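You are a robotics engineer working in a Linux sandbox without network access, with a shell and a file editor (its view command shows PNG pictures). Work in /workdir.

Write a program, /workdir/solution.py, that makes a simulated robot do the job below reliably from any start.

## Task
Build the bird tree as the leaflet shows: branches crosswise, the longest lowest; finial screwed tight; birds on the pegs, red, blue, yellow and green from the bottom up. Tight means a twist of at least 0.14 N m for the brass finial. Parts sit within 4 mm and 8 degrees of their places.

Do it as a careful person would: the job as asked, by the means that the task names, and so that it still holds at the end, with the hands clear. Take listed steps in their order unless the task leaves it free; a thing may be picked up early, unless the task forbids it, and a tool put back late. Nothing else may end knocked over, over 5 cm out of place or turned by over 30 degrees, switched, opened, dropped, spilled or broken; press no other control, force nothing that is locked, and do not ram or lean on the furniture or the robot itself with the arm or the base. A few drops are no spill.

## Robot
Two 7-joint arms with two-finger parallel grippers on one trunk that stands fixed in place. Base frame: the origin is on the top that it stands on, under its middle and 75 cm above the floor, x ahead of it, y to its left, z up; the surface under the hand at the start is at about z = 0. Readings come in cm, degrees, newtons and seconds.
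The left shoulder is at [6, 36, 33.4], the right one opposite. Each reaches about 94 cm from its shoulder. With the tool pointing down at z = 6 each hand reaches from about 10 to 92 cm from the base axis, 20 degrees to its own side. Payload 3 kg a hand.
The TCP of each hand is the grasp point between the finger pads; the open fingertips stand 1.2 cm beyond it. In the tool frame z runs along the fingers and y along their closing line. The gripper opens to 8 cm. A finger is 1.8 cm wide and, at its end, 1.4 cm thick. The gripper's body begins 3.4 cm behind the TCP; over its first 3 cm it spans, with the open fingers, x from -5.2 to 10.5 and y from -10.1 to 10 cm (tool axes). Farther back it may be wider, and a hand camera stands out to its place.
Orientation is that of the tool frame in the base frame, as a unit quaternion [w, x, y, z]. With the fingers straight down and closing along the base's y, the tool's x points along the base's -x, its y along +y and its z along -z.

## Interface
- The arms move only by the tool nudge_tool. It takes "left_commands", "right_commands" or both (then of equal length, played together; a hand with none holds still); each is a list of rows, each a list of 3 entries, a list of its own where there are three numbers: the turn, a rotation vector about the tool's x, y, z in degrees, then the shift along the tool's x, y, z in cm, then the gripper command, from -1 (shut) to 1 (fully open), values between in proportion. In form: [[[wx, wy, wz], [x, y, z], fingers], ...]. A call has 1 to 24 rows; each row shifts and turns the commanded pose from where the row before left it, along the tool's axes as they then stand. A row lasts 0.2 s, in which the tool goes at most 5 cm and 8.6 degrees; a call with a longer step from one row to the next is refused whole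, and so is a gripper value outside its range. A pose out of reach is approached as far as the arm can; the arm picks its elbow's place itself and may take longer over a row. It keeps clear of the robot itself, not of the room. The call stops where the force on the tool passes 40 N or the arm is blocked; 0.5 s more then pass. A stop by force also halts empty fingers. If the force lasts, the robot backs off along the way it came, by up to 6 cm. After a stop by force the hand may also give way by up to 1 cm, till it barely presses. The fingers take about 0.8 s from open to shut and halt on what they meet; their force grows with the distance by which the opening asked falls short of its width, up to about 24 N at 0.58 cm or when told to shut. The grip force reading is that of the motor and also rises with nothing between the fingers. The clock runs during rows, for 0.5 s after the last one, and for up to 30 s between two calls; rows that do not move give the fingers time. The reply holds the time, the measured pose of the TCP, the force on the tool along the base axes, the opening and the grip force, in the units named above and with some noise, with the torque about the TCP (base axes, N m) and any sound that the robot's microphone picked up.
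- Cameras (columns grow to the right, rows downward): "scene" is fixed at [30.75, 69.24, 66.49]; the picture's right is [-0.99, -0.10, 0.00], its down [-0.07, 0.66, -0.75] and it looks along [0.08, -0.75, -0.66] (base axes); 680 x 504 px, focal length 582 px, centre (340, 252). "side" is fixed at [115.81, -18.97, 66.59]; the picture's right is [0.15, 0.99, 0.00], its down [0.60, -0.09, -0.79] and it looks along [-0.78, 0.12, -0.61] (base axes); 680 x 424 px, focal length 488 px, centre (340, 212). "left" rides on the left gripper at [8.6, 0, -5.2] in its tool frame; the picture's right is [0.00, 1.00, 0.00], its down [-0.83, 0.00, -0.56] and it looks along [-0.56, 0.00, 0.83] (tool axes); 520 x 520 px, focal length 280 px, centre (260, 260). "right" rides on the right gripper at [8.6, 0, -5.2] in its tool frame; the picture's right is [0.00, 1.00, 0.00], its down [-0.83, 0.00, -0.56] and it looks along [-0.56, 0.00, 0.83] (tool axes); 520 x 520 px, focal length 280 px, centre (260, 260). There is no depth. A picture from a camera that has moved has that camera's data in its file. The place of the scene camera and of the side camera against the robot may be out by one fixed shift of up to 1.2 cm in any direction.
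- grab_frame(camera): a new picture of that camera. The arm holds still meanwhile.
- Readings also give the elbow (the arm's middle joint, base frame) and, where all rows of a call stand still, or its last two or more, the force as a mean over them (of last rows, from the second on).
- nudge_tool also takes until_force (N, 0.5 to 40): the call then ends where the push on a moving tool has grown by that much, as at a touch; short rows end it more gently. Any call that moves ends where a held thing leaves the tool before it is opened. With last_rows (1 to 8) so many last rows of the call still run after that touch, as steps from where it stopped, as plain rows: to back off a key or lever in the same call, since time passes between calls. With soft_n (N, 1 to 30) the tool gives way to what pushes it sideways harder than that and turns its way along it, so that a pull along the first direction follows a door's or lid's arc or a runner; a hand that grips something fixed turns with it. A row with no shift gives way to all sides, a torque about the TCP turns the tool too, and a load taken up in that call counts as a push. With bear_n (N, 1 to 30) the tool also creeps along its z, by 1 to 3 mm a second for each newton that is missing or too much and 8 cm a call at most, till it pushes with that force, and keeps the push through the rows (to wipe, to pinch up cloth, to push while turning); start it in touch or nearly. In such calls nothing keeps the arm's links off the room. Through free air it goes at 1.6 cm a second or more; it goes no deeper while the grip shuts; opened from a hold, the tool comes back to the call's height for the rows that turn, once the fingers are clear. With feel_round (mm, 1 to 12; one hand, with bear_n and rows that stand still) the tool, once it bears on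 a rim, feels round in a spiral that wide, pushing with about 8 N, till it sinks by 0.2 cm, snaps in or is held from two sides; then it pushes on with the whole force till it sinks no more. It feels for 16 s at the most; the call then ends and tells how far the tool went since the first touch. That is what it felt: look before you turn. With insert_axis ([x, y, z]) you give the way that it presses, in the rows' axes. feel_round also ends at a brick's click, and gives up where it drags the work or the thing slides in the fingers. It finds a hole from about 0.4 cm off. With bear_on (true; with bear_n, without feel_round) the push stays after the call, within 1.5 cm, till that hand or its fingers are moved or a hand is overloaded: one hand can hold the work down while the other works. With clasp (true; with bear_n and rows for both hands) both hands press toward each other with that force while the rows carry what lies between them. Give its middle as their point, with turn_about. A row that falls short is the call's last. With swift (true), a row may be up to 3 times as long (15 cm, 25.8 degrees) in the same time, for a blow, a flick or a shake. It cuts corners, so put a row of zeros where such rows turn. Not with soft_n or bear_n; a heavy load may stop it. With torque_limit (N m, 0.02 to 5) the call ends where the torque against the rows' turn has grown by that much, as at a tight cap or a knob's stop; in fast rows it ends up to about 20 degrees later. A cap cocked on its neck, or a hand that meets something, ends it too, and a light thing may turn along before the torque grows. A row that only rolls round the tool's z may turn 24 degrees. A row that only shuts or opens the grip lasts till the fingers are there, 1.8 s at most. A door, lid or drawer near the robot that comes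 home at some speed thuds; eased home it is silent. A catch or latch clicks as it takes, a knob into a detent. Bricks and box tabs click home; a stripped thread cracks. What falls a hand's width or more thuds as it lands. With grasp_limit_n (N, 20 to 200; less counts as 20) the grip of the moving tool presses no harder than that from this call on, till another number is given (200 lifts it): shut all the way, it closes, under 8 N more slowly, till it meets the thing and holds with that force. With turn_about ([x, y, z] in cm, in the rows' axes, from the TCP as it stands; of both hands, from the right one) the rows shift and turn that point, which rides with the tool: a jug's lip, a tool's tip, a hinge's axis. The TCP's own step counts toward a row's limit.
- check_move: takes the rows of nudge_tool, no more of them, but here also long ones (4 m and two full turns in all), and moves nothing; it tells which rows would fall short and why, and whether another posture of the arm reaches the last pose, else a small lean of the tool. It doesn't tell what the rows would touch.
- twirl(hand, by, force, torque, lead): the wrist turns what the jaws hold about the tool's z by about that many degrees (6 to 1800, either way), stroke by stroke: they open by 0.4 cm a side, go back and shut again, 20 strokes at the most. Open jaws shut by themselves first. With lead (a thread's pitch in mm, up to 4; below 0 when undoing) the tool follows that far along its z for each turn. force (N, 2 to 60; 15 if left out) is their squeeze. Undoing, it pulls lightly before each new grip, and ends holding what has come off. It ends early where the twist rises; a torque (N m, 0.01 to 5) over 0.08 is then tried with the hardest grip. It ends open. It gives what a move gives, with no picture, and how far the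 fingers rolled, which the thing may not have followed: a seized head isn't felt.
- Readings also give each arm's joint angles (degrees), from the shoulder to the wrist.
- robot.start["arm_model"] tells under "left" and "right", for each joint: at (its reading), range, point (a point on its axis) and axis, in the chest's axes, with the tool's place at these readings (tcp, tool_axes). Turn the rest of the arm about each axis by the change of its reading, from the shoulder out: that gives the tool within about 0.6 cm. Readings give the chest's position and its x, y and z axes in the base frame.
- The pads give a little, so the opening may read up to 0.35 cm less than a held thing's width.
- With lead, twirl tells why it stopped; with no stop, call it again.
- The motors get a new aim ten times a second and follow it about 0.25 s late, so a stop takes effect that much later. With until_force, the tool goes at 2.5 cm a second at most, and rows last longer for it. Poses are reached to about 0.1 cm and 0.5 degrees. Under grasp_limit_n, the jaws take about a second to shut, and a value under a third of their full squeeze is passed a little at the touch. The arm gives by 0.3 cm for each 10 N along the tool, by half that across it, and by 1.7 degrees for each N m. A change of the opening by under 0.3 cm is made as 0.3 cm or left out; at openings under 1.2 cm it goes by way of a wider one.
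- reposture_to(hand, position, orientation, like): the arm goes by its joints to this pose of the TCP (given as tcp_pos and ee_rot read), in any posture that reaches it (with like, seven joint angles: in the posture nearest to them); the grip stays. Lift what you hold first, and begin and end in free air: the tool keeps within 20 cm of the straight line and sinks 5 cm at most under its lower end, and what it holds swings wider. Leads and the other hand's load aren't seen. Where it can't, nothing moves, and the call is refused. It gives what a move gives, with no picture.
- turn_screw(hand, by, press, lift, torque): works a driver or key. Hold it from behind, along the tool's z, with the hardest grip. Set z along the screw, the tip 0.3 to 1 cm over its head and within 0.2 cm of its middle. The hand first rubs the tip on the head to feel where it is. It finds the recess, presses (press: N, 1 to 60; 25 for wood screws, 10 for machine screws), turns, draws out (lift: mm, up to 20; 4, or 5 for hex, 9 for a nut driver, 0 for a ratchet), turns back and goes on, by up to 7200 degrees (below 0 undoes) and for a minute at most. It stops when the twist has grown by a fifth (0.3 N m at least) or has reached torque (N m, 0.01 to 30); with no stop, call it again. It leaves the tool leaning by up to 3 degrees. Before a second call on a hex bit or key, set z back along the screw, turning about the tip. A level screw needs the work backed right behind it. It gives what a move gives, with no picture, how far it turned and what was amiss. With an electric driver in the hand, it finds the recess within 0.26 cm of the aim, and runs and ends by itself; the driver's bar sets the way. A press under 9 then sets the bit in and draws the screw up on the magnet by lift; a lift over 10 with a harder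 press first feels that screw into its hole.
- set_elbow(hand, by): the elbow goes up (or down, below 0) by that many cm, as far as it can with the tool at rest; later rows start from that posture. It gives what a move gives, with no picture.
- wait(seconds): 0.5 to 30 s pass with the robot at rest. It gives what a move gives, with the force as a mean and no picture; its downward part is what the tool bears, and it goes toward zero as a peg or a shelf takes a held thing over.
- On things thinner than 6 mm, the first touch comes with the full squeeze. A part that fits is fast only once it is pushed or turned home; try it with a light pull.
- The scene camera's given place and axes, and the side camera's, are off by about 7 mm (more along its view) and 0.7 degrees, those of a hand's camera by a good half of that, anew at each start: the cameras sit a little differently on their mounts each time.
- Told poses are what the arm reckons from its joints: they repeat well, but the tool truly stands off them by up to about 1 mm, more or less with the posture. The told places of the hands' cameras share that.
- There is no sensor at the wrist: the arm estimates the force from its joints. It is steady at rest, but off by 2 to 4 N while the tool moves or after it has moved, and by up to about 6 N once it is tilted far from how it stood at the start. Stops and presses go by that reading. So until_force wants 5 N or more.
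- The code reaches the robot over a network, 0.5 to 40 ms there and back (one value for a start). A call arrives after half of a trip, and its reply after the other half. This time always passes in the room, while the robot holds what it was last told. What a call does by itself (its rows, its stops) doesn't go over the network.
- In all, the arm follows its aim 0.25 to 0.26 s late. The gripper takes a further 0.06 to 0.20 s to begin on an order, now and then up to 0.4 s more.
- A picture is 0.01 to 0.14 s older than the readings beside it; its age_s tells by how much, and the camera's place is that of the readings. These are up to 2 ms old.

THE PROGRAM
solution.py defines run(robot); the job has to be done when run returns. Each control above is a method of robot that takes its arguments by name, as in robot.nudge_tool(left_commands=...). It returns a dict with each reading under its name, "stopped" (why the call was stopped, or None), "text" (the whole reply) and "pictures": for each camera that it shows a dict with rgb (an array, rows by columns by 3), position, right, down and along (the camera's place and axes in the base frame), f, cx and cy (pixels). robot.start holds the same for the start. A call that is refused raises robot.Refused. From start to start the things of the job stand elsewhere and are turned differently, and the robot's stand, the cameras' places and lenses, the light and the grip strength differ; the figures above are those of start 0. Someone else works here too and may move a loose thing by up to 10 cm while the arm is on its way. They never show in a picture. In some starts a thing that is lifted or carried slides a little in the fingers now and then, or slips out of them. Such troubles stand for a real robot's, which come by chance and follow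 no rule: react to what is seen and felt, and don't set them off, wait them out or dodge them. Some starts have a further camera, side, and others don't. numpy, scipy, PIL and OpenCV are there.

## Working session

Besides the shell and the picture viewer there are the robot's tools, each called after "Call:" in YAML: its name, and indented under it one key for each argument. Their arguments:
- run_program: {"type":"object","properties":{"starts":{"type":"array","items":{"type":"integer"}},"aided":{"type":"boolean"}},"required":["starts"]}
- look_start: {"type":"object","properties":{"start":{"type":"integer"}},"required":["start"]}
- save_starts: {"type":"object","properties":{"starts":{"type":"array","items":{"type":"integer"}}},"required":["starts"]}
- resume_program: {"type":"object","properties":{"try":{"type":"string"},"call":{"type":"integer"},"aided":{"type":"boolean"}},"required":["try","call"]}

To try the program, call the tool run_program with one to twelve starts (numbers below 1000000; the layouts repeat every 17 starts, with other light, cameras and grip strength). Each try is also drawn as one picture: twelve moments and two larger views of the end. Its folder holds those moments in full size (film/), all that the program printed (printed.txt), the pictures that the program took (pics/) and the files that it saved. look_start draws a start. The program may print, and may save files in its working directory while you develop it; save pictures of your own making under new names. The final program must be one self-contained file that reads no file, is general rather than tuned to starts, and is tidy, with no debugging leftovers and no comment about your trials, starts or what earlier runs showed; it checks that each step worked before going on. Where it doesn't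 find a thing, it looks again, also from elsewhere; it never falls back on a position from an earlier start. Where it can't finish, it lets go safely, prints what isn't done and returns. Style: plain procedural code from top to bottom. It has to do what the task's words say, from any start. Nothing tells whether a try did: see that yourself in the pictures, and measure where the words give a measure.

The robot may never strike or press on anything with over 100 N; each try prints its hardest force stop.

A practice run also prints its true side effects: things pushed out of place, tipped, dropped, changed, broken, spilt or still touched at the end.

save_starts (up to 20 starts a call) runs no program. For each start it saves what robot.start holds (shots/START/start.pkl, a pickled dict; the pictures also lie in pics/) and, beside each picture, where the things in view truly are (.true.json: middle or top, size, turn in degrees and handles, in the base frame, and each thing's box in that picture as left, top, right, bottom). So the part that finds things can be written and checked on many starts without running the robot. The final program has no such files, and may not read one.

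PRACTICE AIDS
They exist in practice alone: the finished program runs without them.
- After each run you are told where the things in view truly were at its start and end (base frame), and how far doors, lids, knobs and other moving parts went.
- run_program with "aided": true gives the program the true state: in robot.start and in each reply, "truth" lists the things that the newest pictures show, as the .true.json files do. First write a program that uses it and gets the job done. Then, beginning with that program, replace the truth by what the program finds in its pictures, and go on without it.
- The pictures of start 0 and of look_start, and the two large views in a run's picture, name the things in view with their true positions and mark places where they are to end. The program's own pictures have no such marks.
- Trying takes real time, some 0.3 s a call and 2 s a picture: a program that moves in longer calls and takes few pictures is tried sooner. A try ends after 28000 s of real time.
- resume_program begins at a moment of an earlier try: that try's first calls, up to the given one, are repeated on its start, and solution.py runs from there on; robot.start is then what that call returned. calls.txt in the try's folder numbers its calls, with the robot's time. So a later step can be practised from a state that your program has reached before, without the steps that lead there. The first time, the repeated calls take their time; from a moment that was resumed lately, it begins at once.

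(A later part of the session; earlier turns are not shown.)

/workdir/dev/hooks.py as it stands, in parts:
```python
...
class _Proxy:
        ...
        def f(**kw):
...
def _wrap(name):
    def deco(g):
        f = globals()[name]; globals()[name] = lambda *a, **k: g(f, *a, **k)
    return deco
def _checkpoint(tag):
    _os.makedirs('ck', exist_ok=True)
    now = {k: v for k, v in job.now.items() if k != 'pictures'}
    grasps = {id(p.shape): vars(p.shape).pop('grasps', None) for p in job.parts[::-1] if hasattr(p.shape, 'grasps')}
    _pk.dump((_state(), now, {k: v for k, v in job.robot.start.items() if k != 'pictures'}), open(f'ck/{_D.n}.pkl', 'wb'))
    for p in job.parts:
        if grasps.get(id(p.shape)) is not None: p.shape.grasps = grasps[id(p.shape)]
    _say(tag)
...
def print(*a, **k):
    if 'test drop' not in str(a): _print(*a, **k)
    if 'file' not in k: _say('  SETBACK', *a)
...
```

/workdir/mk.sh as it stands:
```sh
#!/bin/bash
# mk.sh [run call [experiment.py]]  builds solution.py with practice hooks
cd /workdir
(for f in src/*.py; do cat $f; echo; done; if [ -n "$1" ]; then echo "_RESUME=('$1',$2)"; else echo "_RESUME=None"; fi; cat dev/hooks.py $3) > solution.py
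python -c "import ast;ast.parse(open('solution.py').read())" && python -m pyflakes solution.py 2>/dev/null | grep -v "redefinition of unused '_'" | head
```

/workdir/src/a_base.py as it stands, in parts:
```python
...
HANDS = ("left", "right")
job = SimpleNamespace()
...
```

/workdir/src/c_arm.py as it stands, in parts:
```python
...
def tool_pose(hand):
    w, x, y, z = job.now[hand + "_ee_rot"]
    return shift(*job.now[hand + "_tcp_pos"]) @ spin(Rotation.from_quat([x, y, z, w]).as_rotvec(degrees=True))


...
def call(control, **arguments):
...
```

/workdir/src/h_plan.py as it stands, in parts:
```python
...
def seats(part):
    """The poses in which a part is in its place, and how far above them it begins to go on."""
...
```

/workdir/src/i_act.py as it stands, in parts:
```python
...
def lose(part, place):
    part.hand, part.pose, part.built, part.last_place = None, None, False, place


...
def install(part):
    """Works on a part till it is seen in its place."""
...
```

```bash
cd /workdir/runs/049_start145; ls ck; awk -F'[][ ]' '$2>=690' log.txt | cut -c1-200 | head -60; sed -n 695,725p calls.txt | cut -c1-150
```

```text
110.pkl
121.pkl
144.pkl
157.pkl
178.pkl
202.pkl
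213.pkl
234.pkl
247.pkl
269.pkl
280.pkl
302.pkl
314.pkl
335.pkl
349.pkl
370.pkl
381.pkl
402.pkl
413.pkl
446.pkl
461.pkl
480.pkl
496.pkl
518.pkl
539.pkl
554.pkl
579.pkl
593.pkl
608.pkl
631.pkl
647.pkl
669.pkl
683.pkl
697.pkl
74.pkl
86.pkl
[690 1112s]   in hand q0.68 w3.31 d[ 0.01 -0.01 -0.01] r[-0.07  0.03 -0.77] 
[690 1112s]   mate q0.69 d[-0.07  0.01 -0.02] r[ 1.09 -0.35 -0.38] 
[690 1112s]   seat (-0.6 -6.0 19.4 h90 t6 r8) drop 0.0
[694 1119s]   feel (-0.6 -6.0 19.4 h90 t6 r8) short 0.00 off [ 0.07 -0.01  0.01] F [2.0, -1.1, 1.9] w3.31
[695 1119s]   in hand q0.59 w3.31 d[0.13 0.12 1.78] r[1.21 3.67 3.19] 
[696 1121s]   SETBACK second yellow bird: it would not go on
[697 1122s]   mount
[697 1122s]   seat (-1.0 -5.9 21.1 h94 t10 r8) drop 0.0
[701 1125s]   in hand q0.14 w3.31 d[-0.01 -0.02 -0.02] r[-0.44 -1.64  0.51] 
[701 1125s]   mate q0.71 d[0.03 0.03 0.08] r[ 0.07 -0.23  0.37] 
[701 1125s]   seat (-0.9 -5.9 21.1 h94 t8 r8) drop 0.0
[705 1131s]   feel (-0.9 -5.9 21.2 h94 t8 r8) short 0.00 off [0.08 0.04 0.03] F [0.0, -1.0, 1.1] w3.31
[706 1131s]   in hand q0.28 w3.31 d[-0.47  0.31 -0.1 ] r[ 5.87 -6.37 19.51] 
[706 1131s]   sag -0.03
[707 1131s]    ! nudge_tool  ['heard: thud']
[720 1147s]   mate q0.70 d[ 0.01  0.   -0.14] r[-0.19 -0.51  0.4 ] 
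[720 1147s]   seated False tw-0.5 q0.19 d[ 0.18 -0.12  0.07] r[ 0.42  1.68 -0.78] 
[726 1157s]   mate q0.71 d[-0.01 -0.   -0.04] r[ 0.31 -0.13 -0.04] 
[726 1157s]   seated False tw2.7 q0.15 d[0.25 0.07 0.21] r[0.21 1.41 2.47] 
[734 1168s]   mate q0.59 d[-0.    0.07  0.  ] r[-0.31 -2.7   0.96] 
[734 1168s]   seated False tw4.3 q0.16 d[-0.2  -0.02  0.01] r[-0.58 -1.66  2.96] 
[737 1172s]   mate q0.56 d[0.12 0.05 0.13] r[-0.04 -1.43 -2.91] 
[737 1172s]   seated False tw-0.7 q0.19 d[ 0.08  0.21 -0.15] r[ 0.05 -1.34  0.87] 
[741 1179s]   mate q0.57 d[-0.05 -0.05 -0.07] r[-0.73  0.99  0.36] 
[741 1179s]   seated False tw-0.6 q0.22 d[ 0.03  0.25 -0.27] r[-1.78 -1.91  0.6 ] 
[741 1179s]   SETBACK second yellow bird: it is not seen in its place
[741 1179s]   search
[758 1198s]   find [('second yellow bird', '[-6.99 -6.69  2.6 ] ')] [0.71, 0.61, 0.0, 0.0] [3s]
[758 1198s]   search done None 
[758 1198s]   TIGHT second yellow bird True
[758 1198s]   no grasp
[758 1198s]   SETBACK second yellow bird: there is no room to take it
[758 1198s]   search
[784 1236s]   find [('second yellow bird', '[-7.03 -6.68  2.61] ')] [0.72, 0.72, 0.0, 0.0] [4s]
[784 1236s]   search done None 
[784 1236s]   TIGHT second yellow bird True
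[784 1236s]   no grasp
[784 1236s]   SETBACK second yellow bird: there is no room to take it
[784 1236s]   search
[811 1272s]   find [('second yellow bird', '[-7.01 -6.69  2.54] ')] [0.74, 0.74, 0.34, 0.0] [6s]
[811 1272s]   search done None 
[811 1272s]   TIGHT second yellow bird True
[811 1272s]   no grasp
[811 1272s]   SETBACK second yellow bird: there is no room to take it
[811 1272s]   search
[838 1312s]   find [('second yellow bird', '[-7.03 -6.68  2.54] ')] [0.75, 0.74, 0.0, 0.0] [3s]
[838 1312s]   search done None 
[838 1312s]   TIGHT second yellow bird True
[838 1312s]   no grasp
[838 1312s]   SETBACK second yellow bird: there is no room to take it
[838 1312s]   search
[865 1349s]   find [('second yellow bird', '[-7.01 -6.67  2.5 ] ')] [0.75, 0.75, 0.0, 0.0] [3s]
[865 1349s]   search done None 
[865 1349s]   TIGHT second yellow bird True
[865 1349s]   no grasp
[865 1349s]   SETBACK second yellow bird: there is no room to take it
[865 1349s]   search
[892 1386s]   find [('second yellow bird', '[-7.01 -6.69  2.56] ')] [0.76, 0.61, 0.0, 0.0] [3s]
[892 1386s]   search done None 
[892 1386s]   TIGHT second yellow bird True
695 1119.1 s grab_frame
696 1120.9 s nudge_tool
697 1122.3 s nudge_tool
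698 1123.8 s reposture_to
699 1123.8 s grab_frame
700 1124.9 s nudge_tool
701 1124.9 s grab_frame
702 1126.7 s nudge_tool
703 1128.0 s nudge_tool
704 1129.1 s nudge_tool
705 1131.4 s nudge_tool
706 1131.4 s grab_frame
707 1133.1 s nudge_tool
708 1134.6 s nudge_tool
709 1135.9 s reposture_to
710 1136.9 s reposture_to
711 1137.9 s reposture_to
712 1139.0 s reposture_to
713 1139.0 s grab_frame
714 1140.2 s reposture_to
715 1141.3 s reposture_to
716 1142.9 s reposture_to
717 1144.6 s reposture_to
718 1145.7 s reposture_to
719 1146.7 s reposture_to
720 1146.7 s grab_frame
721 1149.2 s reposture_to
722 1150.8 s reposture_to
723 1152.6 s reposture_to
724 1154.6 s reposture_to
725 1156.9 s reposture_to
```

```bash
cd /workdir; cat > dev/x_lost.py <<'EOF'

def experiment():
    part = next(p for p in job.parts if not p.built)
    call("wait", seconds=0.5)
    job.aim = {hand: tool_pose(hand) for hand in HANDS}
    job.grip = {hand: job.now[hand + "_width"] / 4 - 1 for hand in HANDS}
    lose(part, part.seat[:3, 3] if hasattr(part, 'seat') else seats(part)[0][0][:3, 3])
    part.misses = 0
    install(part)
    print('installed', part.name)
EOF
cat >> dev/hooks.py <<'EOF'
@_wrap('push_aside')
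def _(f, part):
    _checkpoint('  PUSH ' + part.name); return f(part)
EOF
./mk.sh 049_start145 697 dev/x_lost.py
```

```text
(no output)
```

Call:
resume_program:
  try: "049_start145"
  call: 741

```text
start 145: the program ran to its end; ended at 1397 s after 132 calls; force stops 0; side effects: none; picture: runs/050_start145/film.png
truly, at the start (base frame, cm): square tree stem middle [41.7, -44.0, 2.5], turned -79.0 degrees; wooden spacer middle [69.6, -6.7, 1.4], turned -107.0 degrees; perching bird middle [43.6, -3.3, 3.1], turned 65.0 degrees; perching bird middle [50.2, 25.8, 3.1], turned -173.0 degrees; perching bird middle [42.7, 17.8, 3.1], turned -165.0 degrees; wooden spacer middle [68.4, 8.0, 1.4], turned -88.0 degrees; long branch middle [52.3, -41.5, 2.2], turned 90.0 degrees; perching bird middle [58.5, -0.9, 3.1], turned -171.0 degrees; longest branch middle [47.0, -47.0, 2.2], turned 90.0 degrees; wooden spacer middle [45.3, 25.0, 2.8], turned -21.0 degrees; perching bird middle [43.7, 3.3, 3.1], turned 41.0 degrees; perching bird middle [69.6, 22.3, 1.9], turned -170.0 degrees; perching bird middle [33.8, 9.7, 1.4], turned -86.0 degrees; wooden spacer middle [56.5, 17.0, 2.8], turned -168.0 degrees; shortest branch middle [62.0, -29.5, 2.2], turned -13.0 degrees; perching bird middle [67.8, -14.6, 1.9], turned 169.0 degrees
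truly, at the end (base frame, cm): square tree stem middle [52.5, -17.0, 11.8], turned -91.0 degrees; wooden spacer middle [52.5, -17.0, 5.6], turned 23.0 degrees; perching bird middle [51.9, -27.2, 10.0], turned 90.0 degrees; perching bird middle [52.3, -6.7, 10.0], turned 89.0 degrees; perching bird middle [43.4, -16.6, 14.2], turned 90.0 degrees; wooden spacer middle [52.5, -17.0, 9.8], turned -23.0 degrees; long branch middle [52.5, -17.0, 12.3], turned -3.0 degrees; perching bird middle [61.0, -17.4, 14.2], turned 89.0 degrees; longest branch middle [52.5, -17.0, 8.1], turned -91.0 degrees; wooden spacer middle [52.5, -17.0, 18.1], turned -109.0 degrees; perching bird middle [52.1, -23.3, 18.4], turned 90.0 degrees; perching bird middle [52.2, -10.6, 18.4], turned 92.0 degrees; perching bird middle [33.8, 9.7, 1.4], turned -86.0 degrees; wooden spacer middle [52.6, -17.0, 14.0], turned 128.0 degrees; shortest branch middle [52.5, -17.0, 20.7], turned -1.0 degrees; perching bird middle [67.8, -14.6, 1.9], turned 169.0 degrees
second yellow bird: there is no room to take it
second yellow bird: there is no room to take it
second yellow bird: there is no room to take it
installed second yellow bird
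```

```bash
cd /workdir/runs/050_start145; cut -c1-200 log.txt
```

```text
[698 1180s] === second yellow bird lost real 1941
[698 1180s]   search
[715 1198s]   find [('second yellow bird', '[-6.98 -6.67  2.64] ')] [0.73, 0.73, 0.0, 0.0] [2s]
[715 1198s]   search done None 
[715 1198s]   TIGHT second yellow bird True
[715 1198s]   no grasp
[715 1198s]   SETBACK second yellow bird: there is no room to take it
[715 1198s]   search
[741 1239s]   find [('second yellow bird', '[-7.02 -6.69  2.55] ')] [0.74, 0.67, 0.0, 0.0] [3s]
[741 1239s]   search done None 
[741 1239s]   TIGHT second yellow bird True
[741 1239s]   no grasp
[741 1239s]   PUSH second yellow bird
[749 1270s]   feel (-6.1 -7.9 3.8 h-153 t20 r-8) short 0.00 off [ 0.   -0.03 -0.05] F [-0.3, -1.8, 2.1] w8.0
[750 1273s]   feel (-7.0 -12.8 3.8 h-153 t20 r-8) short 0.00 off [0.01 0.08 0.02] F [0.4, -1.4, 1.3] w8.0
[751 1274s]   SETBACK second yellow bird: there is no room to take it
[752 1276s]   search
[768 1293s]   find [('second yellow bird', '[ -6.9  -10.55   2.43] ')] [0.69, 0.69] [2s]
[768 1293s]   search done None 
[768 1293s]   TIGHT second yellow bird True
[768 1293s]   no grasp
[768 1293s]   PUSH second yellow bird
[775 1332s]   feel (-4.7 -10.7 3.1 h45 t-40 r0) short 0.00 off [-0.04  0.02  0.03] F [-2.4, -2.7, 2.0] w8.0
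[776 1335s]   feel (-5.6 -15.6 3.1 h45 t-40 r0) short 0.00 off [-0.08 -0.03 -0.01] F [-1.8, -1.3, 2.0] w8.0
[777 1337s]   SETBACK second yellow bird: there is no room to take it
[777 1337s]   search
[794 1354s]   find [('second yellow bird', '[ -6.73 -13.62   2.56] ')] [0.76, 0.6] [2s]
[794 1354s]   search done None 
[794 1354s]   grasp right w3.5 g2.4 (-8.3 -14.8 3.1 h-150 t4 r6) [0s]
[801 1364s]   refit second yellow bird q0.76/0.76 moved [-0.01  0.03 -0.03] rot 1 
[801 1364s]   grasp right w3.5 g2.4 (-8.3 -14.8 3.1 h-150 t5 r7) [1s]
[804 1370s]   feel (-8.3 -14.8 3.1 h-150 t5 r7) short 0.00 off [0.01 0.06 0.01] F [-1.2, -3.0, 1.8] w4.99
[807 1373s]   in hand q0.69 w3.28 d[-0.03  0.01 -0.03] r[0.4  0.48 1.61] 
[807 1373s]   mount
[807 1373s]   seat (-0.5 -6.9 19.1 h98 t-84 r8) drop 0.0
[814 1380s]   in hand q0.72 w3.28 d[ 0.02  0.01 -0.  ] r[ 0.38  0.57 -0.23] 
[814 1380s]   mate q0.63 d[ 0.09  0.1  -0.02] r[-0.15 -0.68  0.79] 
[814 1380s]   seat (-0.3 -6.8 19.0 h97 t-84 r8) drop 0.0
[818 1386s]   feel (-0.3 -6.8 19.1 h97 t-84 r8) short 0.00 off [ 0.02  0.03 -0.03] F [0.6, -1.3, 2.0] w3.28
[819 1386s]   in hand q0.74 w3.28 d[ 0.   -0.   -0.01] r[ 0.17 -0.28  0.18] 
[819 1386s]   sag 0.33
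[829 1396s]   mate q0.52 d[ 0.01 -0.   -0.19] r[-0.42 -5.18 -0.3 ] 
[829 1396s]   seated True tw0.3 q0.75 d[0.08 0.05 0.16] r[-0.18 -0.45  0.58] 
[829 1396s]   SETBACK installed second yellow bird
[829 1396s] END real 2239 cpu 66 MB 267 ['first green bird', 'second green bird']
```

```bash
cd /workdir; cp -r src dev/src_bak9; ./mk.sh; df -h /workdir | tail -1; du -sh runs
```

```text
/dev/vda        252G   27G   55G  33% /
25G	runs
```

Call:
run_program:
  starts: [152,153,154,155,156,157,158,159,160,161,162,163]

```text
start 152: the program ran to its end; ended at 1348 s after 889 calls; force stops 0; side effects: none; picture: runs/051_start152/film.png
truly, at the start (base frame, cm): square tree stem middle [41.7, -44.0, 2.5], turned -82.0 degrees; wooden spacer middle [40.1, -1.7, 2.8], turned -174.0 degrees; perching bird middle [70.4, -13.2, 1.4], turned 63.0 degrees; perching bird middle [33.4, 13.5, 1.9], turned 133.0 degrees; perching bird middle [67.6, 13.5, 1.9], turned 159.0 degrees; wooden spacer middle [62.5, 3.8, 2.8], turned -179.0 degrees; long branch middle [52.3, -41.5, 2.2], turned 90.0 degrees; perching bird middle [58.4, -1.6, 3.1], turned -95.0 degrees; longest branch middle [47.0, -47.0, 2.2], turned 90.0 degrees; wooden spacer middle [59.0, 23.8, 2.8], turned -23.0 degrees; perching bird middle [67.7, 0.2, 1.9], turned 41.0 degrees; perching bird middle [70.1, 24.8, 1.7], turned 91.0 degrees; perching bird middle [35.2, 8.1, 1.9], turned -65.0 degrees; wooden spacer middle [48.9, 20.2, 2.8], turned 85.0 degrees; shortest branch middle [70.2, -44.0, 1.0], turned 74.0 degrees; perching bird middle [56.6, 3.2, 3.1], turned 172.0 degrees
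truly, at the end (base frame, cm): square tree stem middle [52.5, -17.0, 11.8], turned -90.0 degrees; wooden spacer middle [52.5, -16.9, 18.1], turned 172.0 degrees; perching bird middle [52.4, -6.7, 10.0], turned 90.0 degrees; perching bird middle [51.8, -27.3, 10.0], turned 90.0 degrees; perching bird middle [43.3, -16.8, 14.2], turned 90.0 degrees; wooden spacer middle [52.4, -16.9, 14.0], turned -179.0 degrees; long branch middle [52.5, -17.0, 12.3], turned -1.0 degrees; perching bird middle [60.9, -17.2, 14.2], turned 91.0 degrees; longest branch middle [52.5, -17.0, 8.1], turned -91.0 degrees; wooden spacer middle [52.6, -17.0, 9.8], turned -115.0 degrees; perching bird middle [52.1, -23.3, 18.4], turned 89.0 degrees; perching bird middle [52.1, -10.5, 18.4], turned 90.0 degrees; perching bird middle [47.3, -16.9, 22.6], turned 87.0 degrees; wooden spacer middle [52.5, -16.9, 5.6], turned -2.0 degrees; shortest branch middle [52.5, -16.9, 20.7], turned 0.0 degrees; perching bird middle [56.9, -16.9, 22.6], turned 90.0 degrees
The bird tree is built.

start 153: the program ran to its end; ended at 1494 s after 999 calls; force stops 0; side effects: none; picture: runs/051_start153/film.png
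truly, at the start (base frame, cm): square tree stem middle [53.5, -29.9, 2.5], turned -32.0 degrees; wooden spacer middle [48.6, 14.7, 1.4], turned -45.0 degrees; perching bird middle [26.1, 0.2, 3.1], turned 110.0 degrees; perching bird middle [22.8, 14.8, 3.1], turned 160.0 degrees; perching bird middle [9.6, 15.9, 3.1], turned 112.0 degrees; wooden spacer middle [33.2, 20.4, 2.8], turned -52.0 degrees; long branch middle [59.3, -20.7, 2.2], turned 135.0 degrees; perching bird middle [24.4, 5.9, 3.1], turned 134.0 degrees; longest branch middle [59.4, -28.3, 2.2], turned 135.0 degrees; wooden spacer middle [18.2, 25.0, 2.8], turned 161.0 degrees; perching bird middle [33.9, 12.1, 3.1], turned 51.0 degrees; perching bird middle [5.7, 11.4, 1.9], turned -58.0 degrees; perching bird middle [17.0, 9.3, 3.1], turned 124.0 degrees; wooden spacer middle [25.4, 31.3, 2.8], turned 140.0 degrees; shortest branch middle [58.2, 2.7, 1.0], turned 128.0 degrees; perching bird middle [31.8, 6.1, 3.1], turned 74.0 degrees
truly, at the end (base frame, cm): square tree stem middle [42.1, -3.1, 11.8], turned 134.0 degrees; wooden spacer middle [42.1, -3.2, 5.6], turned -158.0 degrees; perching bird middle [49.0, -10.8, 10.0], turned 135.0 degrees; perching bird middle [34.6, 4.0, 10.0], turned 135.0 degrees; perching bird middle [35.6, -9.5, 14.2], turned 135.0 degrees; wooden spacer middle [42.1, -3.1, 9.8], turned -6.0 degrees; long branch middle [42.2, -3.1, 12.3], turned -136.0 degrees; perching bird middle [48.2, 2.7, 14.2], turned 134.0 degrees; longest branch middle [42.1, -3.1, 8.1], turned 134.0 degrees; wooden spacer middle [42.2, -3.1, 18.1], turned 52.0 degrees; perching bird middle [37.4, 1.2, 18.4], turned 135.0 degrees; perching bird middle [46.4, -8.0, 18.4], turned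 136.0 degrees; perching bird middle [45.4, 0.0, 22.6], turned 135.0 degrees; wooden spacer middle [42.2, -3.1, 14.0], turned -177.0 degrees; shortest branch middle [42.2, -3.1, 20.7], turned -136.0 degrees; perching bird middle [38.5, -6.8, 22.6], turned 136.0 degrees
12 cm branch: it lies otherwise than it did
12 cm branch: it lies otherwise than it did
12 cm branch: it lies otherwise than it did
12 cm branch: it is not seen in its place
The bird tree is built.

start 154: the program ran to its end; ended at 1307 s after 852 calls; force stops 0; side effects: none; picture: runs/051_start154/film.png
truly, at the start (base frame, cm): square tree stem middle [41.7, -44.0, 2.5], turned -103.0 degrees; wooden spacer middle [68.6, 2.6, 1.4], turned -96.0 degrees; perching bird middle [43.0, -0.5, 3.1], turned -18.0 degrees; perching bird middle [49.2, 9.9, 3.1], turned 157.0 degrees; perching bird middle [58.6, 17.4, 3.1], turned 49.0 degrees; wooden spacer middle [58.4, 1.5, 2.8], turned -32.0 degrees; long branch middle [52.3, -41.5, 2.2], turned 90.0 degrees; perching bird middle [65.8, -1.8, 3.1], turned -89.0 degrees; longest branch middle [47.0, -47.0, 2.2], turned 90.0 degrees; wooden spacer middle [69.7, 18.1, 1.4], turned 90.0 degrees; perching bird middle [57.8, 7.7, 3.1], turned -150.0 degrees; perching bird middle [47.6, 24.8, 3.1], turned 45.0 degrees; perching bird middle [35.7, 20.1, 1.9], turned -60.0 degrees; wooden spacer middle [52.7, 19.2, 2.8], turned 35.0 degrees; shortest branch middle [63.6, -34.7, 2.2], turned 90.0 degrees; perching bird middle [69.3, -7.6, 1.9], turned -180.0 degrees
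truly, at the end (base frame, cm): square tree stem middle [52.5, -16.9, 11.8], turned -90.0 degrees; wooden spacer middle [52.5, -17.0, 9.8], turned -52.0 degrees; perching bird middle [52.0, -27.3, 10.0], turned 91.0 degrees; perching bird middle [52.1, -6.6, 10.0], turned 89.0 degrees; perching bird middle [60.9, -17.0, 14.2], turned 90.0 degrees; wooden spacer middle [52.6, -16.8, 18.1], turned -59.0 degrees; long branch middle [52.5, -16.9, 12.3], turned 180.0 degrees; perching bird middle [43.3, -17.0, 14.2], turned 90.0 degrees; longest branch middle [52.5, -17.0, 8.1], turned -90.0 degrees; wooden spacer middle [52.5, -17.0, 5.6], turned 45.0 degrees; perching bird middle [52.0, -23.2, 18.4], turned 90.0 degrees; perching bird middle [52.2, -10.5, 18.4], turned 89.0 degrees; perching bird middle [47.3, -16.8, 22.6], turned 89.0 degrees; wooden spacer middle [52.5, -16.9, 14.0], turned 0.0 degrees; shortest branch middle [52.5, -16.8, 20.7], turned 180.0 degrees; perching bird middle [56.9, -16.9, 22.6], turned 90.0 degrees
The bird tree is built.

start 155: the program ran to its end; ended at 1483 s after 958 calls; force stops 0; side effects: none; picture: runs/051_start155/film.png
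truly, at the start (base frame, cm): square tree stem middle [41.7, -44.0, 2.5], turned -87.0 degrees; wooden spacer middle [59.5, -1.9, 2.8], turned -103.0 degrees; perching bird middle [34.2, 4.4, 1.1], turned 93.0 degrees; perching bird middle [51.6, 9.3, 3.1], turned 115.0 degrees; perching bird middle [70.6, 15.2, 1.1], turned -107.0 degrees; wooden spacer middle [64.6, 6.0, 2.8], turned -10.0 degrees; long branch middle [52.3, -41.5, 2.2], turned 90.0 degrees; perching bird middle [48.6, 2.2, 3.1], turned -8.0 degrees; longest branch middle [47.0, -47.0, 2.2], turned 90.0 degrees; wooden spacer middle [39.8, 21.9, 2.8], turned -14.0 degrees; perching bird middle [69.4, -3.7, 1.9], turned -17.0 degrees; perching bird middle [50.1, 19.2, 3.1], turned 134.0 degrees; perching bird middle [37.6, 8.1, 1.9], turned -165.0 degrees; wooden spacer middle [44.1, 11.7, 2.8], turned 26.0 degrees; shortest branch middle [67.8, -40.4, 1.9], turned -169.0 degrees; perching bird middle [61.9, -11.6, 3.1], turned -107.0 degrees
truly, at the end (base frame, cm): square tree stem middle [52.5, -17.0, 11.8], turned -91.0 degrees; wooden spacer middle [52.5, -17.0, 5.6], turned -65.0 degrees; perching bird middle [52.4, -6.7, 10.0], turned 89.0 degrees; perching bird middle [51.8, -27.3, 10.0], turned 90.0 degrees; perching bird middle [60.8, -17.3, 14.2], turned 90.0 degrees; wooden spacer middle [52.5, -17.1, 14.0], turned -73.0 degrees; long branch middle [52.5, -17.0, 12.3], turned -2.0 degrees; perching bird middle [43.3, -16.7, 14.2], turned 90.0 degrees; longest branch middle [52.5, -17.0, 8.1], turned -91.0 degrees; wooden spacer middle [52.5, -17.0, 18.1], turned -45.0 degrees; perching bird middle [51.9, -23.3, 18.4], turned 90.0 degrees; perching bird middle [52.2, -10.6,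 18.4], turned 89.0 degrees; perching bird middle [56.8, -17.1, 22.6], turned 89.0 degrees; wooden spacer middle [52.5, -17.0, 9.8], turned -69.0 degrees; shortest branch middle [52.5, -17.0, 20.7], turned 179.0 degrees; perching bird middle [47.3, -17.0, 22.6], turned 91.0 degrees
finial: stopped (right hand): the held thing left the tool; the commanded pose is now the measured one
The bird tree is built.

start 156: the program ran to its end; ended at 1315 s after 853 calls; force stops 0; side effects: none; picture: runs/051_start156/film.png
truly, at the start (base frame, cm): square tree stem middle [41.7, -44.0, 2.5], turned -102.0 degrees; wooden spacer middle [58.6, -2.9, 2.8], turned -91.0 degrees; perching bird middle [70.0, 4.1, 1.9], turned -9.0 degrees; perching bird middle [51.6, 9.3, 3.1], turned 115.0 degrees; perching bird middle [43.9, 24.7, 3.1], turned -55.0 degrees; wooden spacer middle [65.5, -13.0, 2.8], turned -151.0 degrees; long branch middle [52.3, -41.5, 2.2], turned 90.0 degrees; perching bird middle [69.2, -5.6, 1.9], turned -74.0 degrees; longest branch middle [47.0, -47.0, 2.2], turned 90.0 degrees; wooden spacer middle [55.2, 23.7, 2.8], turned -8.0 degrees; perching bird middle [59.3, 4.9, 3.1], turned -147.0 degrees; perching bird middle [57.3, 17.3, 3.1], turned 31.0 degrees; perching bird middle [35.0, 6.0, 1.1], turned 126.0 degrees; wooden spacer middle [37.1, 18.2, 2.1], turned -146.0 degrees; shortest branch middle [65.6, -20.2, 2.2], turned -25.0 degrees; perching bird middle [68.7, 9.2, 1.9], turned 101.0 degrees
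truly, at the end (base frame, cm): square tree stem middle [52.5, -17.1, 11.8], turned 90.0 degrees; wooden spacer middle [52.5, -17.1, 9.8], turned -71.0 degrees; perching bird middle [52.3, -6.7, 10.0], turned 90.0 degrees; perching bird middle [51.9, -27.4, 10.0], turned 90.0 degrees; perching bird middle [60.7, -17.2, 14.2], turned 90.0 degrees; wooden spacer middle [52.4, -17.1, 14.0], turned -123.0 degrees; long branch middle [52.4, -17.1, 12.3], turned 179.0 degrees; perching bird middle [43.2, -16.9, 14.2], turned 90.0 degrees; longest branch middle [52.5, -17.0, 8.1], turned -91.0 degrees; wooden spacer middle [52.4, -17.1, 18.1], turned -98.0 degrees; perching bird middle [51.9, -23.5, 18.4], turned 90.0 degrees; perching bird middle [52.2, -10.8, 18.4], turned 90.0 degrees; perching bird middle [47.2, -17.1, 22.6], turned 90.0 degrees; wooden spacer middle [52.5, -17.0, 5.6], turned -46.0 degrees; shortest branch middle [52.4, -17.1, 20.7], turned 0.0 degrees; perching bird middle [56.8, -17.1, 22.6], turned 84.0 degrees
first green bird: it lies otherwise than it did
The bird tree is built.

start 157: the program ran to its end; ended at 1267 s after 850 calls; force stops 0; side effects: none; picture: runs/051_start157/film.png
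truly, at the start (base frame, cm): square tree stem middle [41.7, -44.0, 2.5], turned -83.0 degrees; wooden spacer middle [69.2, -9.5, 1.6], turned -99.0 degrees; perching bird middle [50.2, -1.1, 3.1], turned 39.0 degrees; perching bird middle [51.6, 9.3, 3.1], turned 115.0 degrees; perching bird middle [39.8, 15.0, 3.1], turned 39.0 degrees; wooden spacer middle [64.4, 5.1, 2.8], turned 4.0 degrees; long branch middle [52.3, -41.5, 2.2], turned 90.0 degrees; perching bird middle [55.9, 3.4, 3.1], turned 133.0 degrees; longest branch middle [47.0, -47.0, 2.2], turned 90.0 degrees; wooden spacer middle [68.1, 11.3, 1.6], turned 130.0 degrees; perching bird middle [41.9, 0.6, 3.1], turned 133.0 degrees; perching bird middle [57.9, 21.1, 3.1], turned 81.0 degrees; perching bird middle [34.2, 10.9, 1.9], turned -139.0 degrees; wooden spacer middle [49.1, 22.6, 2.8], turned 157.0 degrees; shortest branch middle [68.7, -23.0, 1.0], turned -100.0 degrees; perching bird middle [60.7, -2.6, 3.1], turned -31.0 degrees
truly, at the end (base frame, cm): square tree stem middle [52.5, -17.0, 11.8], turned 89.0 degrees; wooden spacer middle [52.5, -17.0, 5.6], turned -43.0 degrees; perching bird middle [52.3, -6.7, 10.0], turned 90.0 degrees; perching bird middle [51.9, -27.2, 10.0], turned 90.0 degrees; perching bird middle [43.2, -16.7, 14.2], turned 90.0 degrees; wooden spacer middle [52.5, -17.0, 14.0], turned -4.0 degrees; long branch middle [52.5, -17.0, 12.3], turned 178.0 degrees; perching bird middle [60.9, -17.4, 14.2], turned 91.0 degrees; longest branch middle [52.5, -17.0, 8.1], turned -91.0 degrees; wooden spacer middle [52.5, -17.0, 9.8], turned 66.0 degrees; perching bird middle [51.9, -23.4, 18.4], turned 91.0 degrees; perching bird middle [52.1, -10.6, 18.4], turned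 90.0 degrees; perching bird middle [56.9, -17.1, 22.6], turned 90.0 degrees; wooden spacer middle [52.6, -16.9, 18.1], turned 89.0 degrees; shortest branch middle [52.5, -17.0, 20.7], turned -1.0 degrees; perching bird middle [47.3, -16.9, 22.6], turned 89.0 degrees
second yellow bird: it would not go on
second yellow bird: it would not go on
The bird tree is built.

start 158: the program ran to its end; ended at 1324 s after 873 calls; force stops 0; side effects: none; picture: runs/051_start158/film.png
truly, at the start (base frame, cm): square tree stem middle [41.7, -44.0, 2.5], turned -85.0 degrees; wooden spacer middle [67.5, -10.3, 1.6], turned 63.0 degrees; perching bird middle [43.0, 0.0, 3.1], turned -120.0 degrees; perching bird middle [37.1, 9.3, 1.9], turned -167.0 degrees; perching bird middle [49.1, 15.2, 3.1], turned -79.0 degrees; wooden spacer middle [65.2, 5.4, 2.8], turned 87.0 degrees; long branch middle [52.3, -41.5, 2.2], turned 90.0 degrees; perching bird middle [69.4, -0.7, 1.9], turned 116.0 degrees; longest branch middle [47.0, -47.0, 2.2], turned 90.0 degrees; wooden spacer middle [37.6, 18.1, 1.6], turned 111.0 degrees; perching bird middle [63.1, -1.9, 3.1], turned 158.0 degrees; perching bird middle [48.6, 25.9, 3.1], turned -47.0 degrees; perching bird middle [51.0, 9.8, 3.1], turned -84.0 degrees; wooden spacer middle [68.9, 12.4, 1.4], turned 94.0 degrees; shortest branch middle [69.0, -43.0, 1.0], turned 75.0 degrees; perching bird middle [57.2, 2.7, 3.1], turned 73.0 degrees
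truly, at the end (base frame, cm): square tree stem middle [52.5, -17.0, 11.8], turned -91.0 degrees; wooden spacer middle [52.5, -16.9, 18.1], turned 131.0 degrees; perching bird middle [52.2, -6.8, 10.0], turned 91.0 degrees; perching bird middle [51.9, -27.3, 10.0], turned 90.0 degrees; perching bird middle [43.3, -16.9, 14.2], turned 90.0 degrees; wooden spacer middle [52.5, -17.0, 9.8], turned 55.0 degrees; long branch middle [52.5, -17.0, 12.3], turned 179.0 degrees; perching bird middle [60.9, -17.1, 14.2], turned 91.0 degrees; longest branch middle [52.5, -17.0, 8.1], turned 89.0 degrees; wooden spacer middle [52.5, -17.0, 14.0], turned 108.0 degrees; perching bird middle [51.9, -23.3, 18.4], turned 89.0 degrees; perching bird middle [52.2, -10.6, 18.4], turned 90.0 degrees; perching bird middle [56.9, -17.0, 22.6], turned 90.0 degrees; wooden spacer middle [52.5, -17.0, 5.6], turned 163.0 degrees; shortest branch middle [52.5, -17.0, 20.7], turned -1.0 degrees; perching bird middle [47.3, -16.9, 22.6], turned 90.0 degrees
23 cm branch: it is not where it was
spacer 4: it lies otherwise than it did
second blue bird: it would not go on
second blue bird: it would not go on
The bird tree is built.

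start 159: the program ran to its end; ended at 1634 s after 1041 calls; force stops 0; side effects: none; picture: runs/051_start159/film.png
truly, at the start (base frame, cm): square tree stem middle [41.7, -44.0, 2.5], turned -79.0 degrees; wooden spacer middle [68.5, -0.6, 1.6], turned 52.0 degrees; perching bird middle [61.3, -3.9, 3.1], turned 3.0 degrees; perching bird middle [51.6, 9.3, 3.1], turned 115.0 degrees; perching bird middle [40.5, 24.7, 3.1], turned -91.0 degrees; wooden spacer middle [58.4, 6.8, 2.8], turned -101.0 degrees; long branch middle [52.3, -41.5, 2.2], turned 90.0 degrees; perching bird middle [51.6, 2.9, 3.1], turned 103.0 degrees; longest branch middle [47.0, -47.0, 2.2], turned 90.0 degrees; wooden spacer middle [44.9, 19.1, 2.8], turned -84.0 degrees; perching bird middle [42.3, 4.7, 3.1], turned 69.0 degrees; perching bird middle [46.1, 12.5, 3.1], turned -161.0 degrees; perching bird middle [36.1, 10.3, 1.9], turned -178.0 degrees; wooden spacer middle [51.1, 22.0, 2.8], turned -3.0 degrees; shortest branch middle [65.2, -40.7, 2.2], turned -80.0 degrees; perching bird middle [69.7, -10.6, 1.6], turned 111.0 degrees
truly, at the end (base frame, cm): square tree stem middle [52.4, -17.0, 11.8], turned -90.0 degrees; wooden spacer middle [52.2, -17.0, 18.1], turned 22.0 degrees; perching bird middle [52.2, -6.7, 10.0], turned 91.0 degrees; perching bird middle [51.8, -27.3, 10.0], turned 91.0 degrees; perching bird middle [60.8, -17.1, 14.2], turned 88.0 degrees; wooden spacer middle [52.3, -17.1, 14.0], turned 67.0 degrees; long branch middle [52.4, -17.0, 12.3], turned 179.0 degrees; perching bird middle [43.2, -16.9, 14.2], turned 91.0 degrees; longest branch middle [52.4, -17.0, 8.1], turned -91.0 degrees; wooden spacer middle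 [52.4, -17.0, 9.8], turned -40.0 degrees; perching bird middle [52.0, -10.7, 18.4], turned 90.0 degrees; perching bird middle [51.9, -23.4, 18.4], turned 90.0 degrees; perching bird middle [56.6, -17.1, 22.6], turned 90.0 degrees; wooden spacer middle [52.5, -17.0, 5.6], turned 49.0 degrees; shortest branch middle [52.2, -17.1, 20.7], turned 0.0 degrees; perching bird middle [47.1, -17.0, 22.6], turned 89.0 degrees
spacer 3: stopped (right hand): the held thing left the tool; the commanded pose is now the measured one
15 cm branch: stopped in row 3 (right hand): the held thing left the tool; the commanded pose is now the measured one
15 cm branch: it lies otherwise than it did
second blue bird: it would not go on
second yellow bird: it would not go on
The bird tree is built.

start 160: the program ran to its end; ended at 1466 s after 951 calls; force stops 0; side effects: none; picture: runs/051_start160/film.png
truly, at the start (base frame, cm): square tree stem middle [41.7, -44.0, 2.5], turned -95.0 degrees; wooden spacer middle [60.4, 4.8, 2.8], turned 113.0 degrees; perching bird middle [69.4, 7.0, 1.9], turned -51.0 degrees; perching bird middle [49.6, 9.0, 3.1], turned -99.0 degrees; perching bird middle [64.3, 23.3, 3.1], turned 165.0 degrees; wooden spacer middle [69.3, -10.0, 1.6], turned 86.0 degrees; long branch middle [52.3, -41.5, 2.2], turned 90.0 degrees; perching bird middle [60.6, -0.6, 3.1], turned -130.0 degrees; longest branch middle [47.0, -47.0, 2.2], turned 90.0 degrees; wooden spacer middle [55.1, 21.9, 2.8], turned -160.0 degrees; perching bird middle [36.7, 4.5, 1.9], turned 168.0 degrees; perching bird middle [57.4, 11.6, 3.1], turned 61.0 degrees; perching bird middle [34.0, 8.1, 1.7], turned -64.0 degrees; wooden spacer middle [44.3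, 23.1, 2.8], turned 105.0 degrees; shortest branch middle [68.5, -37.9, 1.6], turned -64.0 degrees; perching bird middle [51.8, -3.1, 3.1], turned 29.0 degrees
truly, at the end (base frame, cm): square tree stem middle [52.5, -17.0, 11.8], turned -90.0 degrees; wooden spacer middle [52.5, -17.0, 5.6], turned 22.0 degrees; perching bird middle [52.3, -6.8, 10.0], turned 92.0 degrees; perching bird middle [51.9, -27.3, 10.0], turned 92.0 degrees; perching bird middle [43.3, -16.7, 14.2], turned 90.0 degrees; wooden spacer middle [52.6, -17.0, 14.0], turned 141.0 degrees; long branch middle [52.5, -17.0, 12.3], turned 178.0 degrees; perching bird middle [60.8, -17.2, 14.2], turned 91.0 degrees; longest branch middle [52.5, -17.0, 8.1], turned -91.0 degrees; wooden spacer middle [52.5, -17.0, 9.8], turned 154.0 degrees; perching bird middle [52.1, -23.3, 18.4], turned 91.0 degrees; perching bird middle [52.2, -10.6, 18.4], turned 90.0 degrees; perching bird middle [47.4, -16.9, 22.6], turned 90.0 degrees; wooden spacer middle [52.5, -16.9, 18.1], turned 79.0 degrees; shortest branch middle [52.6, -16.9, 20.7], turned 0.0 degrees; perching bird middle [56.9, -16.9, 22.6], turned 91.0 degrees
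finial: it lies otherwise than it did
first blue bird: it lies otherwise than it did
first green bird: stopped in row 3 (right hand): the held thing left the tool; the commanded pose is now the measured one
The bird tree is built.

start 161: the program ran to its end; ended at 1411 s after 928 calls; force stops 0; side effects: none; picture: runs/051_start161/film.png
truly, at the start (base frame, cm): square tree stem middle [41.7, -44.0, 2.5], turned -102.0 degrees; wooden spacer middle [65.2, -5.1, 2.8], turned -163.0 degrees; perching bird middle [67.4, -11.1, 1.9], turned 37.0 degrees; perching bird middle [36.5, 9.1, 1.9], turned 129.0 degrees; perching bird middle [52.3, 24.7, 3.1], turned -172.0 degrees; wooden spacer middle [65.8, 0.8, 2.8], turned -80.0 degrees; long branch middle [52.3, -41.5, 2.2], turned 90.0 degrees; perching bird middle [59.7, -1.7, 3.1], turned -102.0 degrees; longest branch middle [47.0, -47.0, 2.2], turned 90.0 degrees; wooden spacer middle [61.9, 15.0, 2.8], turned -156.0 degrees; perching bird middle [43.7, 3.3, 3.1], turned 41.0 degrees; perching bird middle [63.0, 22.2, 3.1], turned 112.0 degrees; perching bird middle [43.6, 9.6, 3.1], turned 79.0 degrees; wooden spacer middle [56.4, 18.7, 2.8], turned 86.0 degrees; shortest branch middle [65.8, -28.1, 2.2], turned 145.0 degrees; perching bird middle [57.1, 9.5, 3.1], turned -69.0 degrees
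truly, at the end (base frame, cm): square tree stem middle [52.4, -16.9, 11.8], turned -90.0 degrees; wooden spacer middle [52.3, -16.9, 18.1], turned -135.0 degrees; perching bird middle [51.9, -27.2, 10.0], turned 89.0 degrees; perching bird middle [52.2, -6.6, 10.0], turned 90.0 degrees; perching bird middle [43.1, -16.8, 14.2], turned 90.0 degrees; wooden spacer middle [52.4, -16.9, 14.0], turned -113.0 degrees; long branch middle [52.4, -16.9, 12.3], turned 179.0 degrees; perching bird middle [60.7, -17.0, 14.2], turned 91.0 degrees; longest branch middle [52.5, -16.9, 8.1], turned -91.0 degrees; wooden spacer middle [52.5, -16.9, 9.8], turned -95.0 degrees; perching bird middle [52.0, -10.5, 18.4], turned 90.0 degrees; perching bird middle [52.0, -23.2, 18.4], turned 90.0 degrees; perching bird middle [47.1, -16.8, 22.6], turned 91.0 degrees; wooden spacer middle [52.5, -17.0, 5.6], turned 23.0 degrees; shortest branch middle [52.3, -16.8, 20.7], turned 180.0 degrees; perching bird middle [56.7, -16.9, 22.6], turned 90.0 degrees
finial: stopped in row 4 (right hand): the held thing left the tool; the commanded pose is now the measured one
second red bird: it is not where it was
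second blue bird: it would not go on
The bird tree is built.

start 162: the program ran to its end; ended at 1397 s after 859 calls; force stops 0; side effects: none; picture: runs/051_start162/film.png
truly, at the start (base frame, cm): square tree stem middle [41.7, -44.0, 2.5], turned -79.0 degrees; wooden spacer middle [69.6, -6.7, 1.4], turned -107.0 degrees; perching bird middle [43.6, -3.3, 3.1], turned 65.0 degrees; perching bird middle [50.2, 25.8, 3.1], turned -173.0 degrees; perching bird middle [42.7, 17.8, 3.1], turned -165.0 degrees; wooden spacer middle [68.4, 8.0, 1.4], turned -88.0 degrees; long branch middle [52.3, -41.5, 2.2], turned 90.0 degrees; perching bird middle [58.5, -0.9, 3.1], turned -171.0 degrees; longest branch middle [47.0, -47.0, 2.2], turned 90.0 degrees; wooden spacer middle [45.3, 25.0, 2.8], turned -21.0 degrees; perching bird middle [43.7, 3.3, 3.1], turned 41.0 degrees; perching bird middle [69.6, 22.3, 1.9], turned -170.0 degrees; perching bird middle [33.8, 9.7, 1.4], turned -86.0 degrees; wooden spacer middle [56.5, 17.0, 2.8], turned -168.0 degrees; shortest branch middle [62.0, -29.5, 2.2], turned -13.0 degrees; perching bird middle [67.8, -14.6, 1.9], turned 169.0 degrees
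truly, at the end (base frame, cm): square tree stem middle [52.5, -16.8, 11.8], turned -90.0 degrees; wooden spacer middle [52.5, -16.9, 9.8], turned -73.0 degrees; perching bird middle [57.0, 12.7, 3.1], turned -122.0 degrees; perching bird middle [52.2, -6.6, 9.8], turned 90.0 degrees; perching bird middle [42.7, 17.8, 3.1], turned -165.0 degrees; wooden spacer middle [52.5, -17.0, 5.6], turned 66.0 degrees; long branch middle [52.5, -16.8, 12.3], turned 179.0 degrees; perching bird middle [58.5, -0.9, 3.1], turned -171.0 degrees; longest branch middle [52.5, -16.9, 8.2], turned -91.0 degrees; wooden spacer middle [52.5, -16.6, 18.2], turned -110.0 degrees; perching bird middle [43.7, 3.3, 3.1], turned 41.0 degrees; perching bird middle [69.6, 22.3, 1.9], turned -170.0 degrees; perching bird middle [33.8, 9.7, 1.4], turned -86.0 degrees; wooden spacer middle [52.5, -16.8, 14.0], turned 134.0 degrees; shortest branch middle [52.5, -16.6, 20.7], turned 0.0 degrees; perching bird middle [67.8, -14.6, 1.9], turned 169.0 degrees
second red bird: it would not go on
second red bird: it would not go on
Giving up: the second red bird could not be put on.
Not done: second red bird, first blue bird, second blue bird, first yellow bird, second yellow bird, first green bird, second green bird.

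start 163: the program ran to its end; ended at 1444 s after 934 calls; force stops 0; side effects: none; picture: runs/051_start163/film.png
truly, at the start (base frame, cm): square tree stem middle [41.7, -44.0, 2.5], turned -93.0 degrees; wooden spacer middle [69.8, 5.1, 1.4], turned -79.0 degrees; perching bird middle [62.0, -1.0, 3.1], turned -25.0 degrees; perching bird middle [35.3, 17.8, 1.9], turned -65.0 degrees; perching bird middle [60.8, 12.2, 3.1], turned -146.0 degrees; wooden spacer middle [62.9, -12.5, 2.8], turned 11.0 degrees; long branch middle [52.3, -41.5, 2.2], turned 90.0 degrees; perching bird middle [47.1, 3.6, 3.1], turned 90.0 degrees; longest branch middle [47.0, -47.0, 2.2], turned 90.0 degrees; wooden spacer middle [67.5, 17.3, 1.6], turned -94.0 degrees; perching bird middle [70.2, 10.0, 1.1], turned -132.0 degrees; perching bird middle [54.3, 19.3, 3.1], turned -148.0 degrees; perching bird middle [49.9, 10.7, 3.1], turned 2.0 degrees; wooden spacer middle [46.9, 24.8, 2.8], turned 108.0 degrees; shortest branch middle [67.7, -45.1, 1.4], turned -91.0 degrees; perching bird middle [69.5, -4.8, 1.9], turned 65.0 degrees
truly, at the end (base frame, cm): square tree stem middle [52.5, -17.0, 11.8], turned -91.0 degrees; wooden spacer middle [52.5, -17.0, 5.6], turned -109.0 degrees; perching bird middle [52.3, -6.6, 10.0], turned 89.0 degrees; perching bird middle [51.9, -27.4, 10.0], turned 90.0 degrees; perching bird middle [43.4, -16.8, 14.2], turned 90.0 degrees; wooden spacer middle [52.6, -17.0, 18.1], turned 69.0 degrees; long branch middle [52.5, -17.0, 12.3], turned -1.0 degrees; perching bird middle [60.9, -17.2, 14.2], turned 89.0 degrees; longest branch middle [52.5, -17.0, 8.1], turned -91.0 degrees; wooden spacer middle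 [52.5, -17.0, 9.8], turned -116.0 degrees; perching bird middle [52.1, -23.5, 18.4], turned 89.0 degrees; perching bird middle [52.3, -10.7, 18.4], turned 89.0 degrees; perching bird middle [56.8, -17.2, 22.6], turned 91.0 degrees; wooden spacer middle [52.5, -17.1, 14.0], turned 44.0 degrees; shortest branch middle [52.5, -17.1, 20.7], turned -1.0 degrees; perching bird middle [47.3, -17.0, 22.6], turned 91.0 degrees
12 cm branch: stopped in row 3 (right hand): the held thing left the tool; the commanded pose is now the measured one
12 cm branch: stopped in row 4 (right hand): the held thing left the tool; the commanded pose is now the measured one
12 cm branch: stopped in row 3 (right hand): the held thing left the tool; the commanded pose is now the measured one
12 cm branch: there is no room to put it down
second red bird: it would not go on
The bird tree is built.
```

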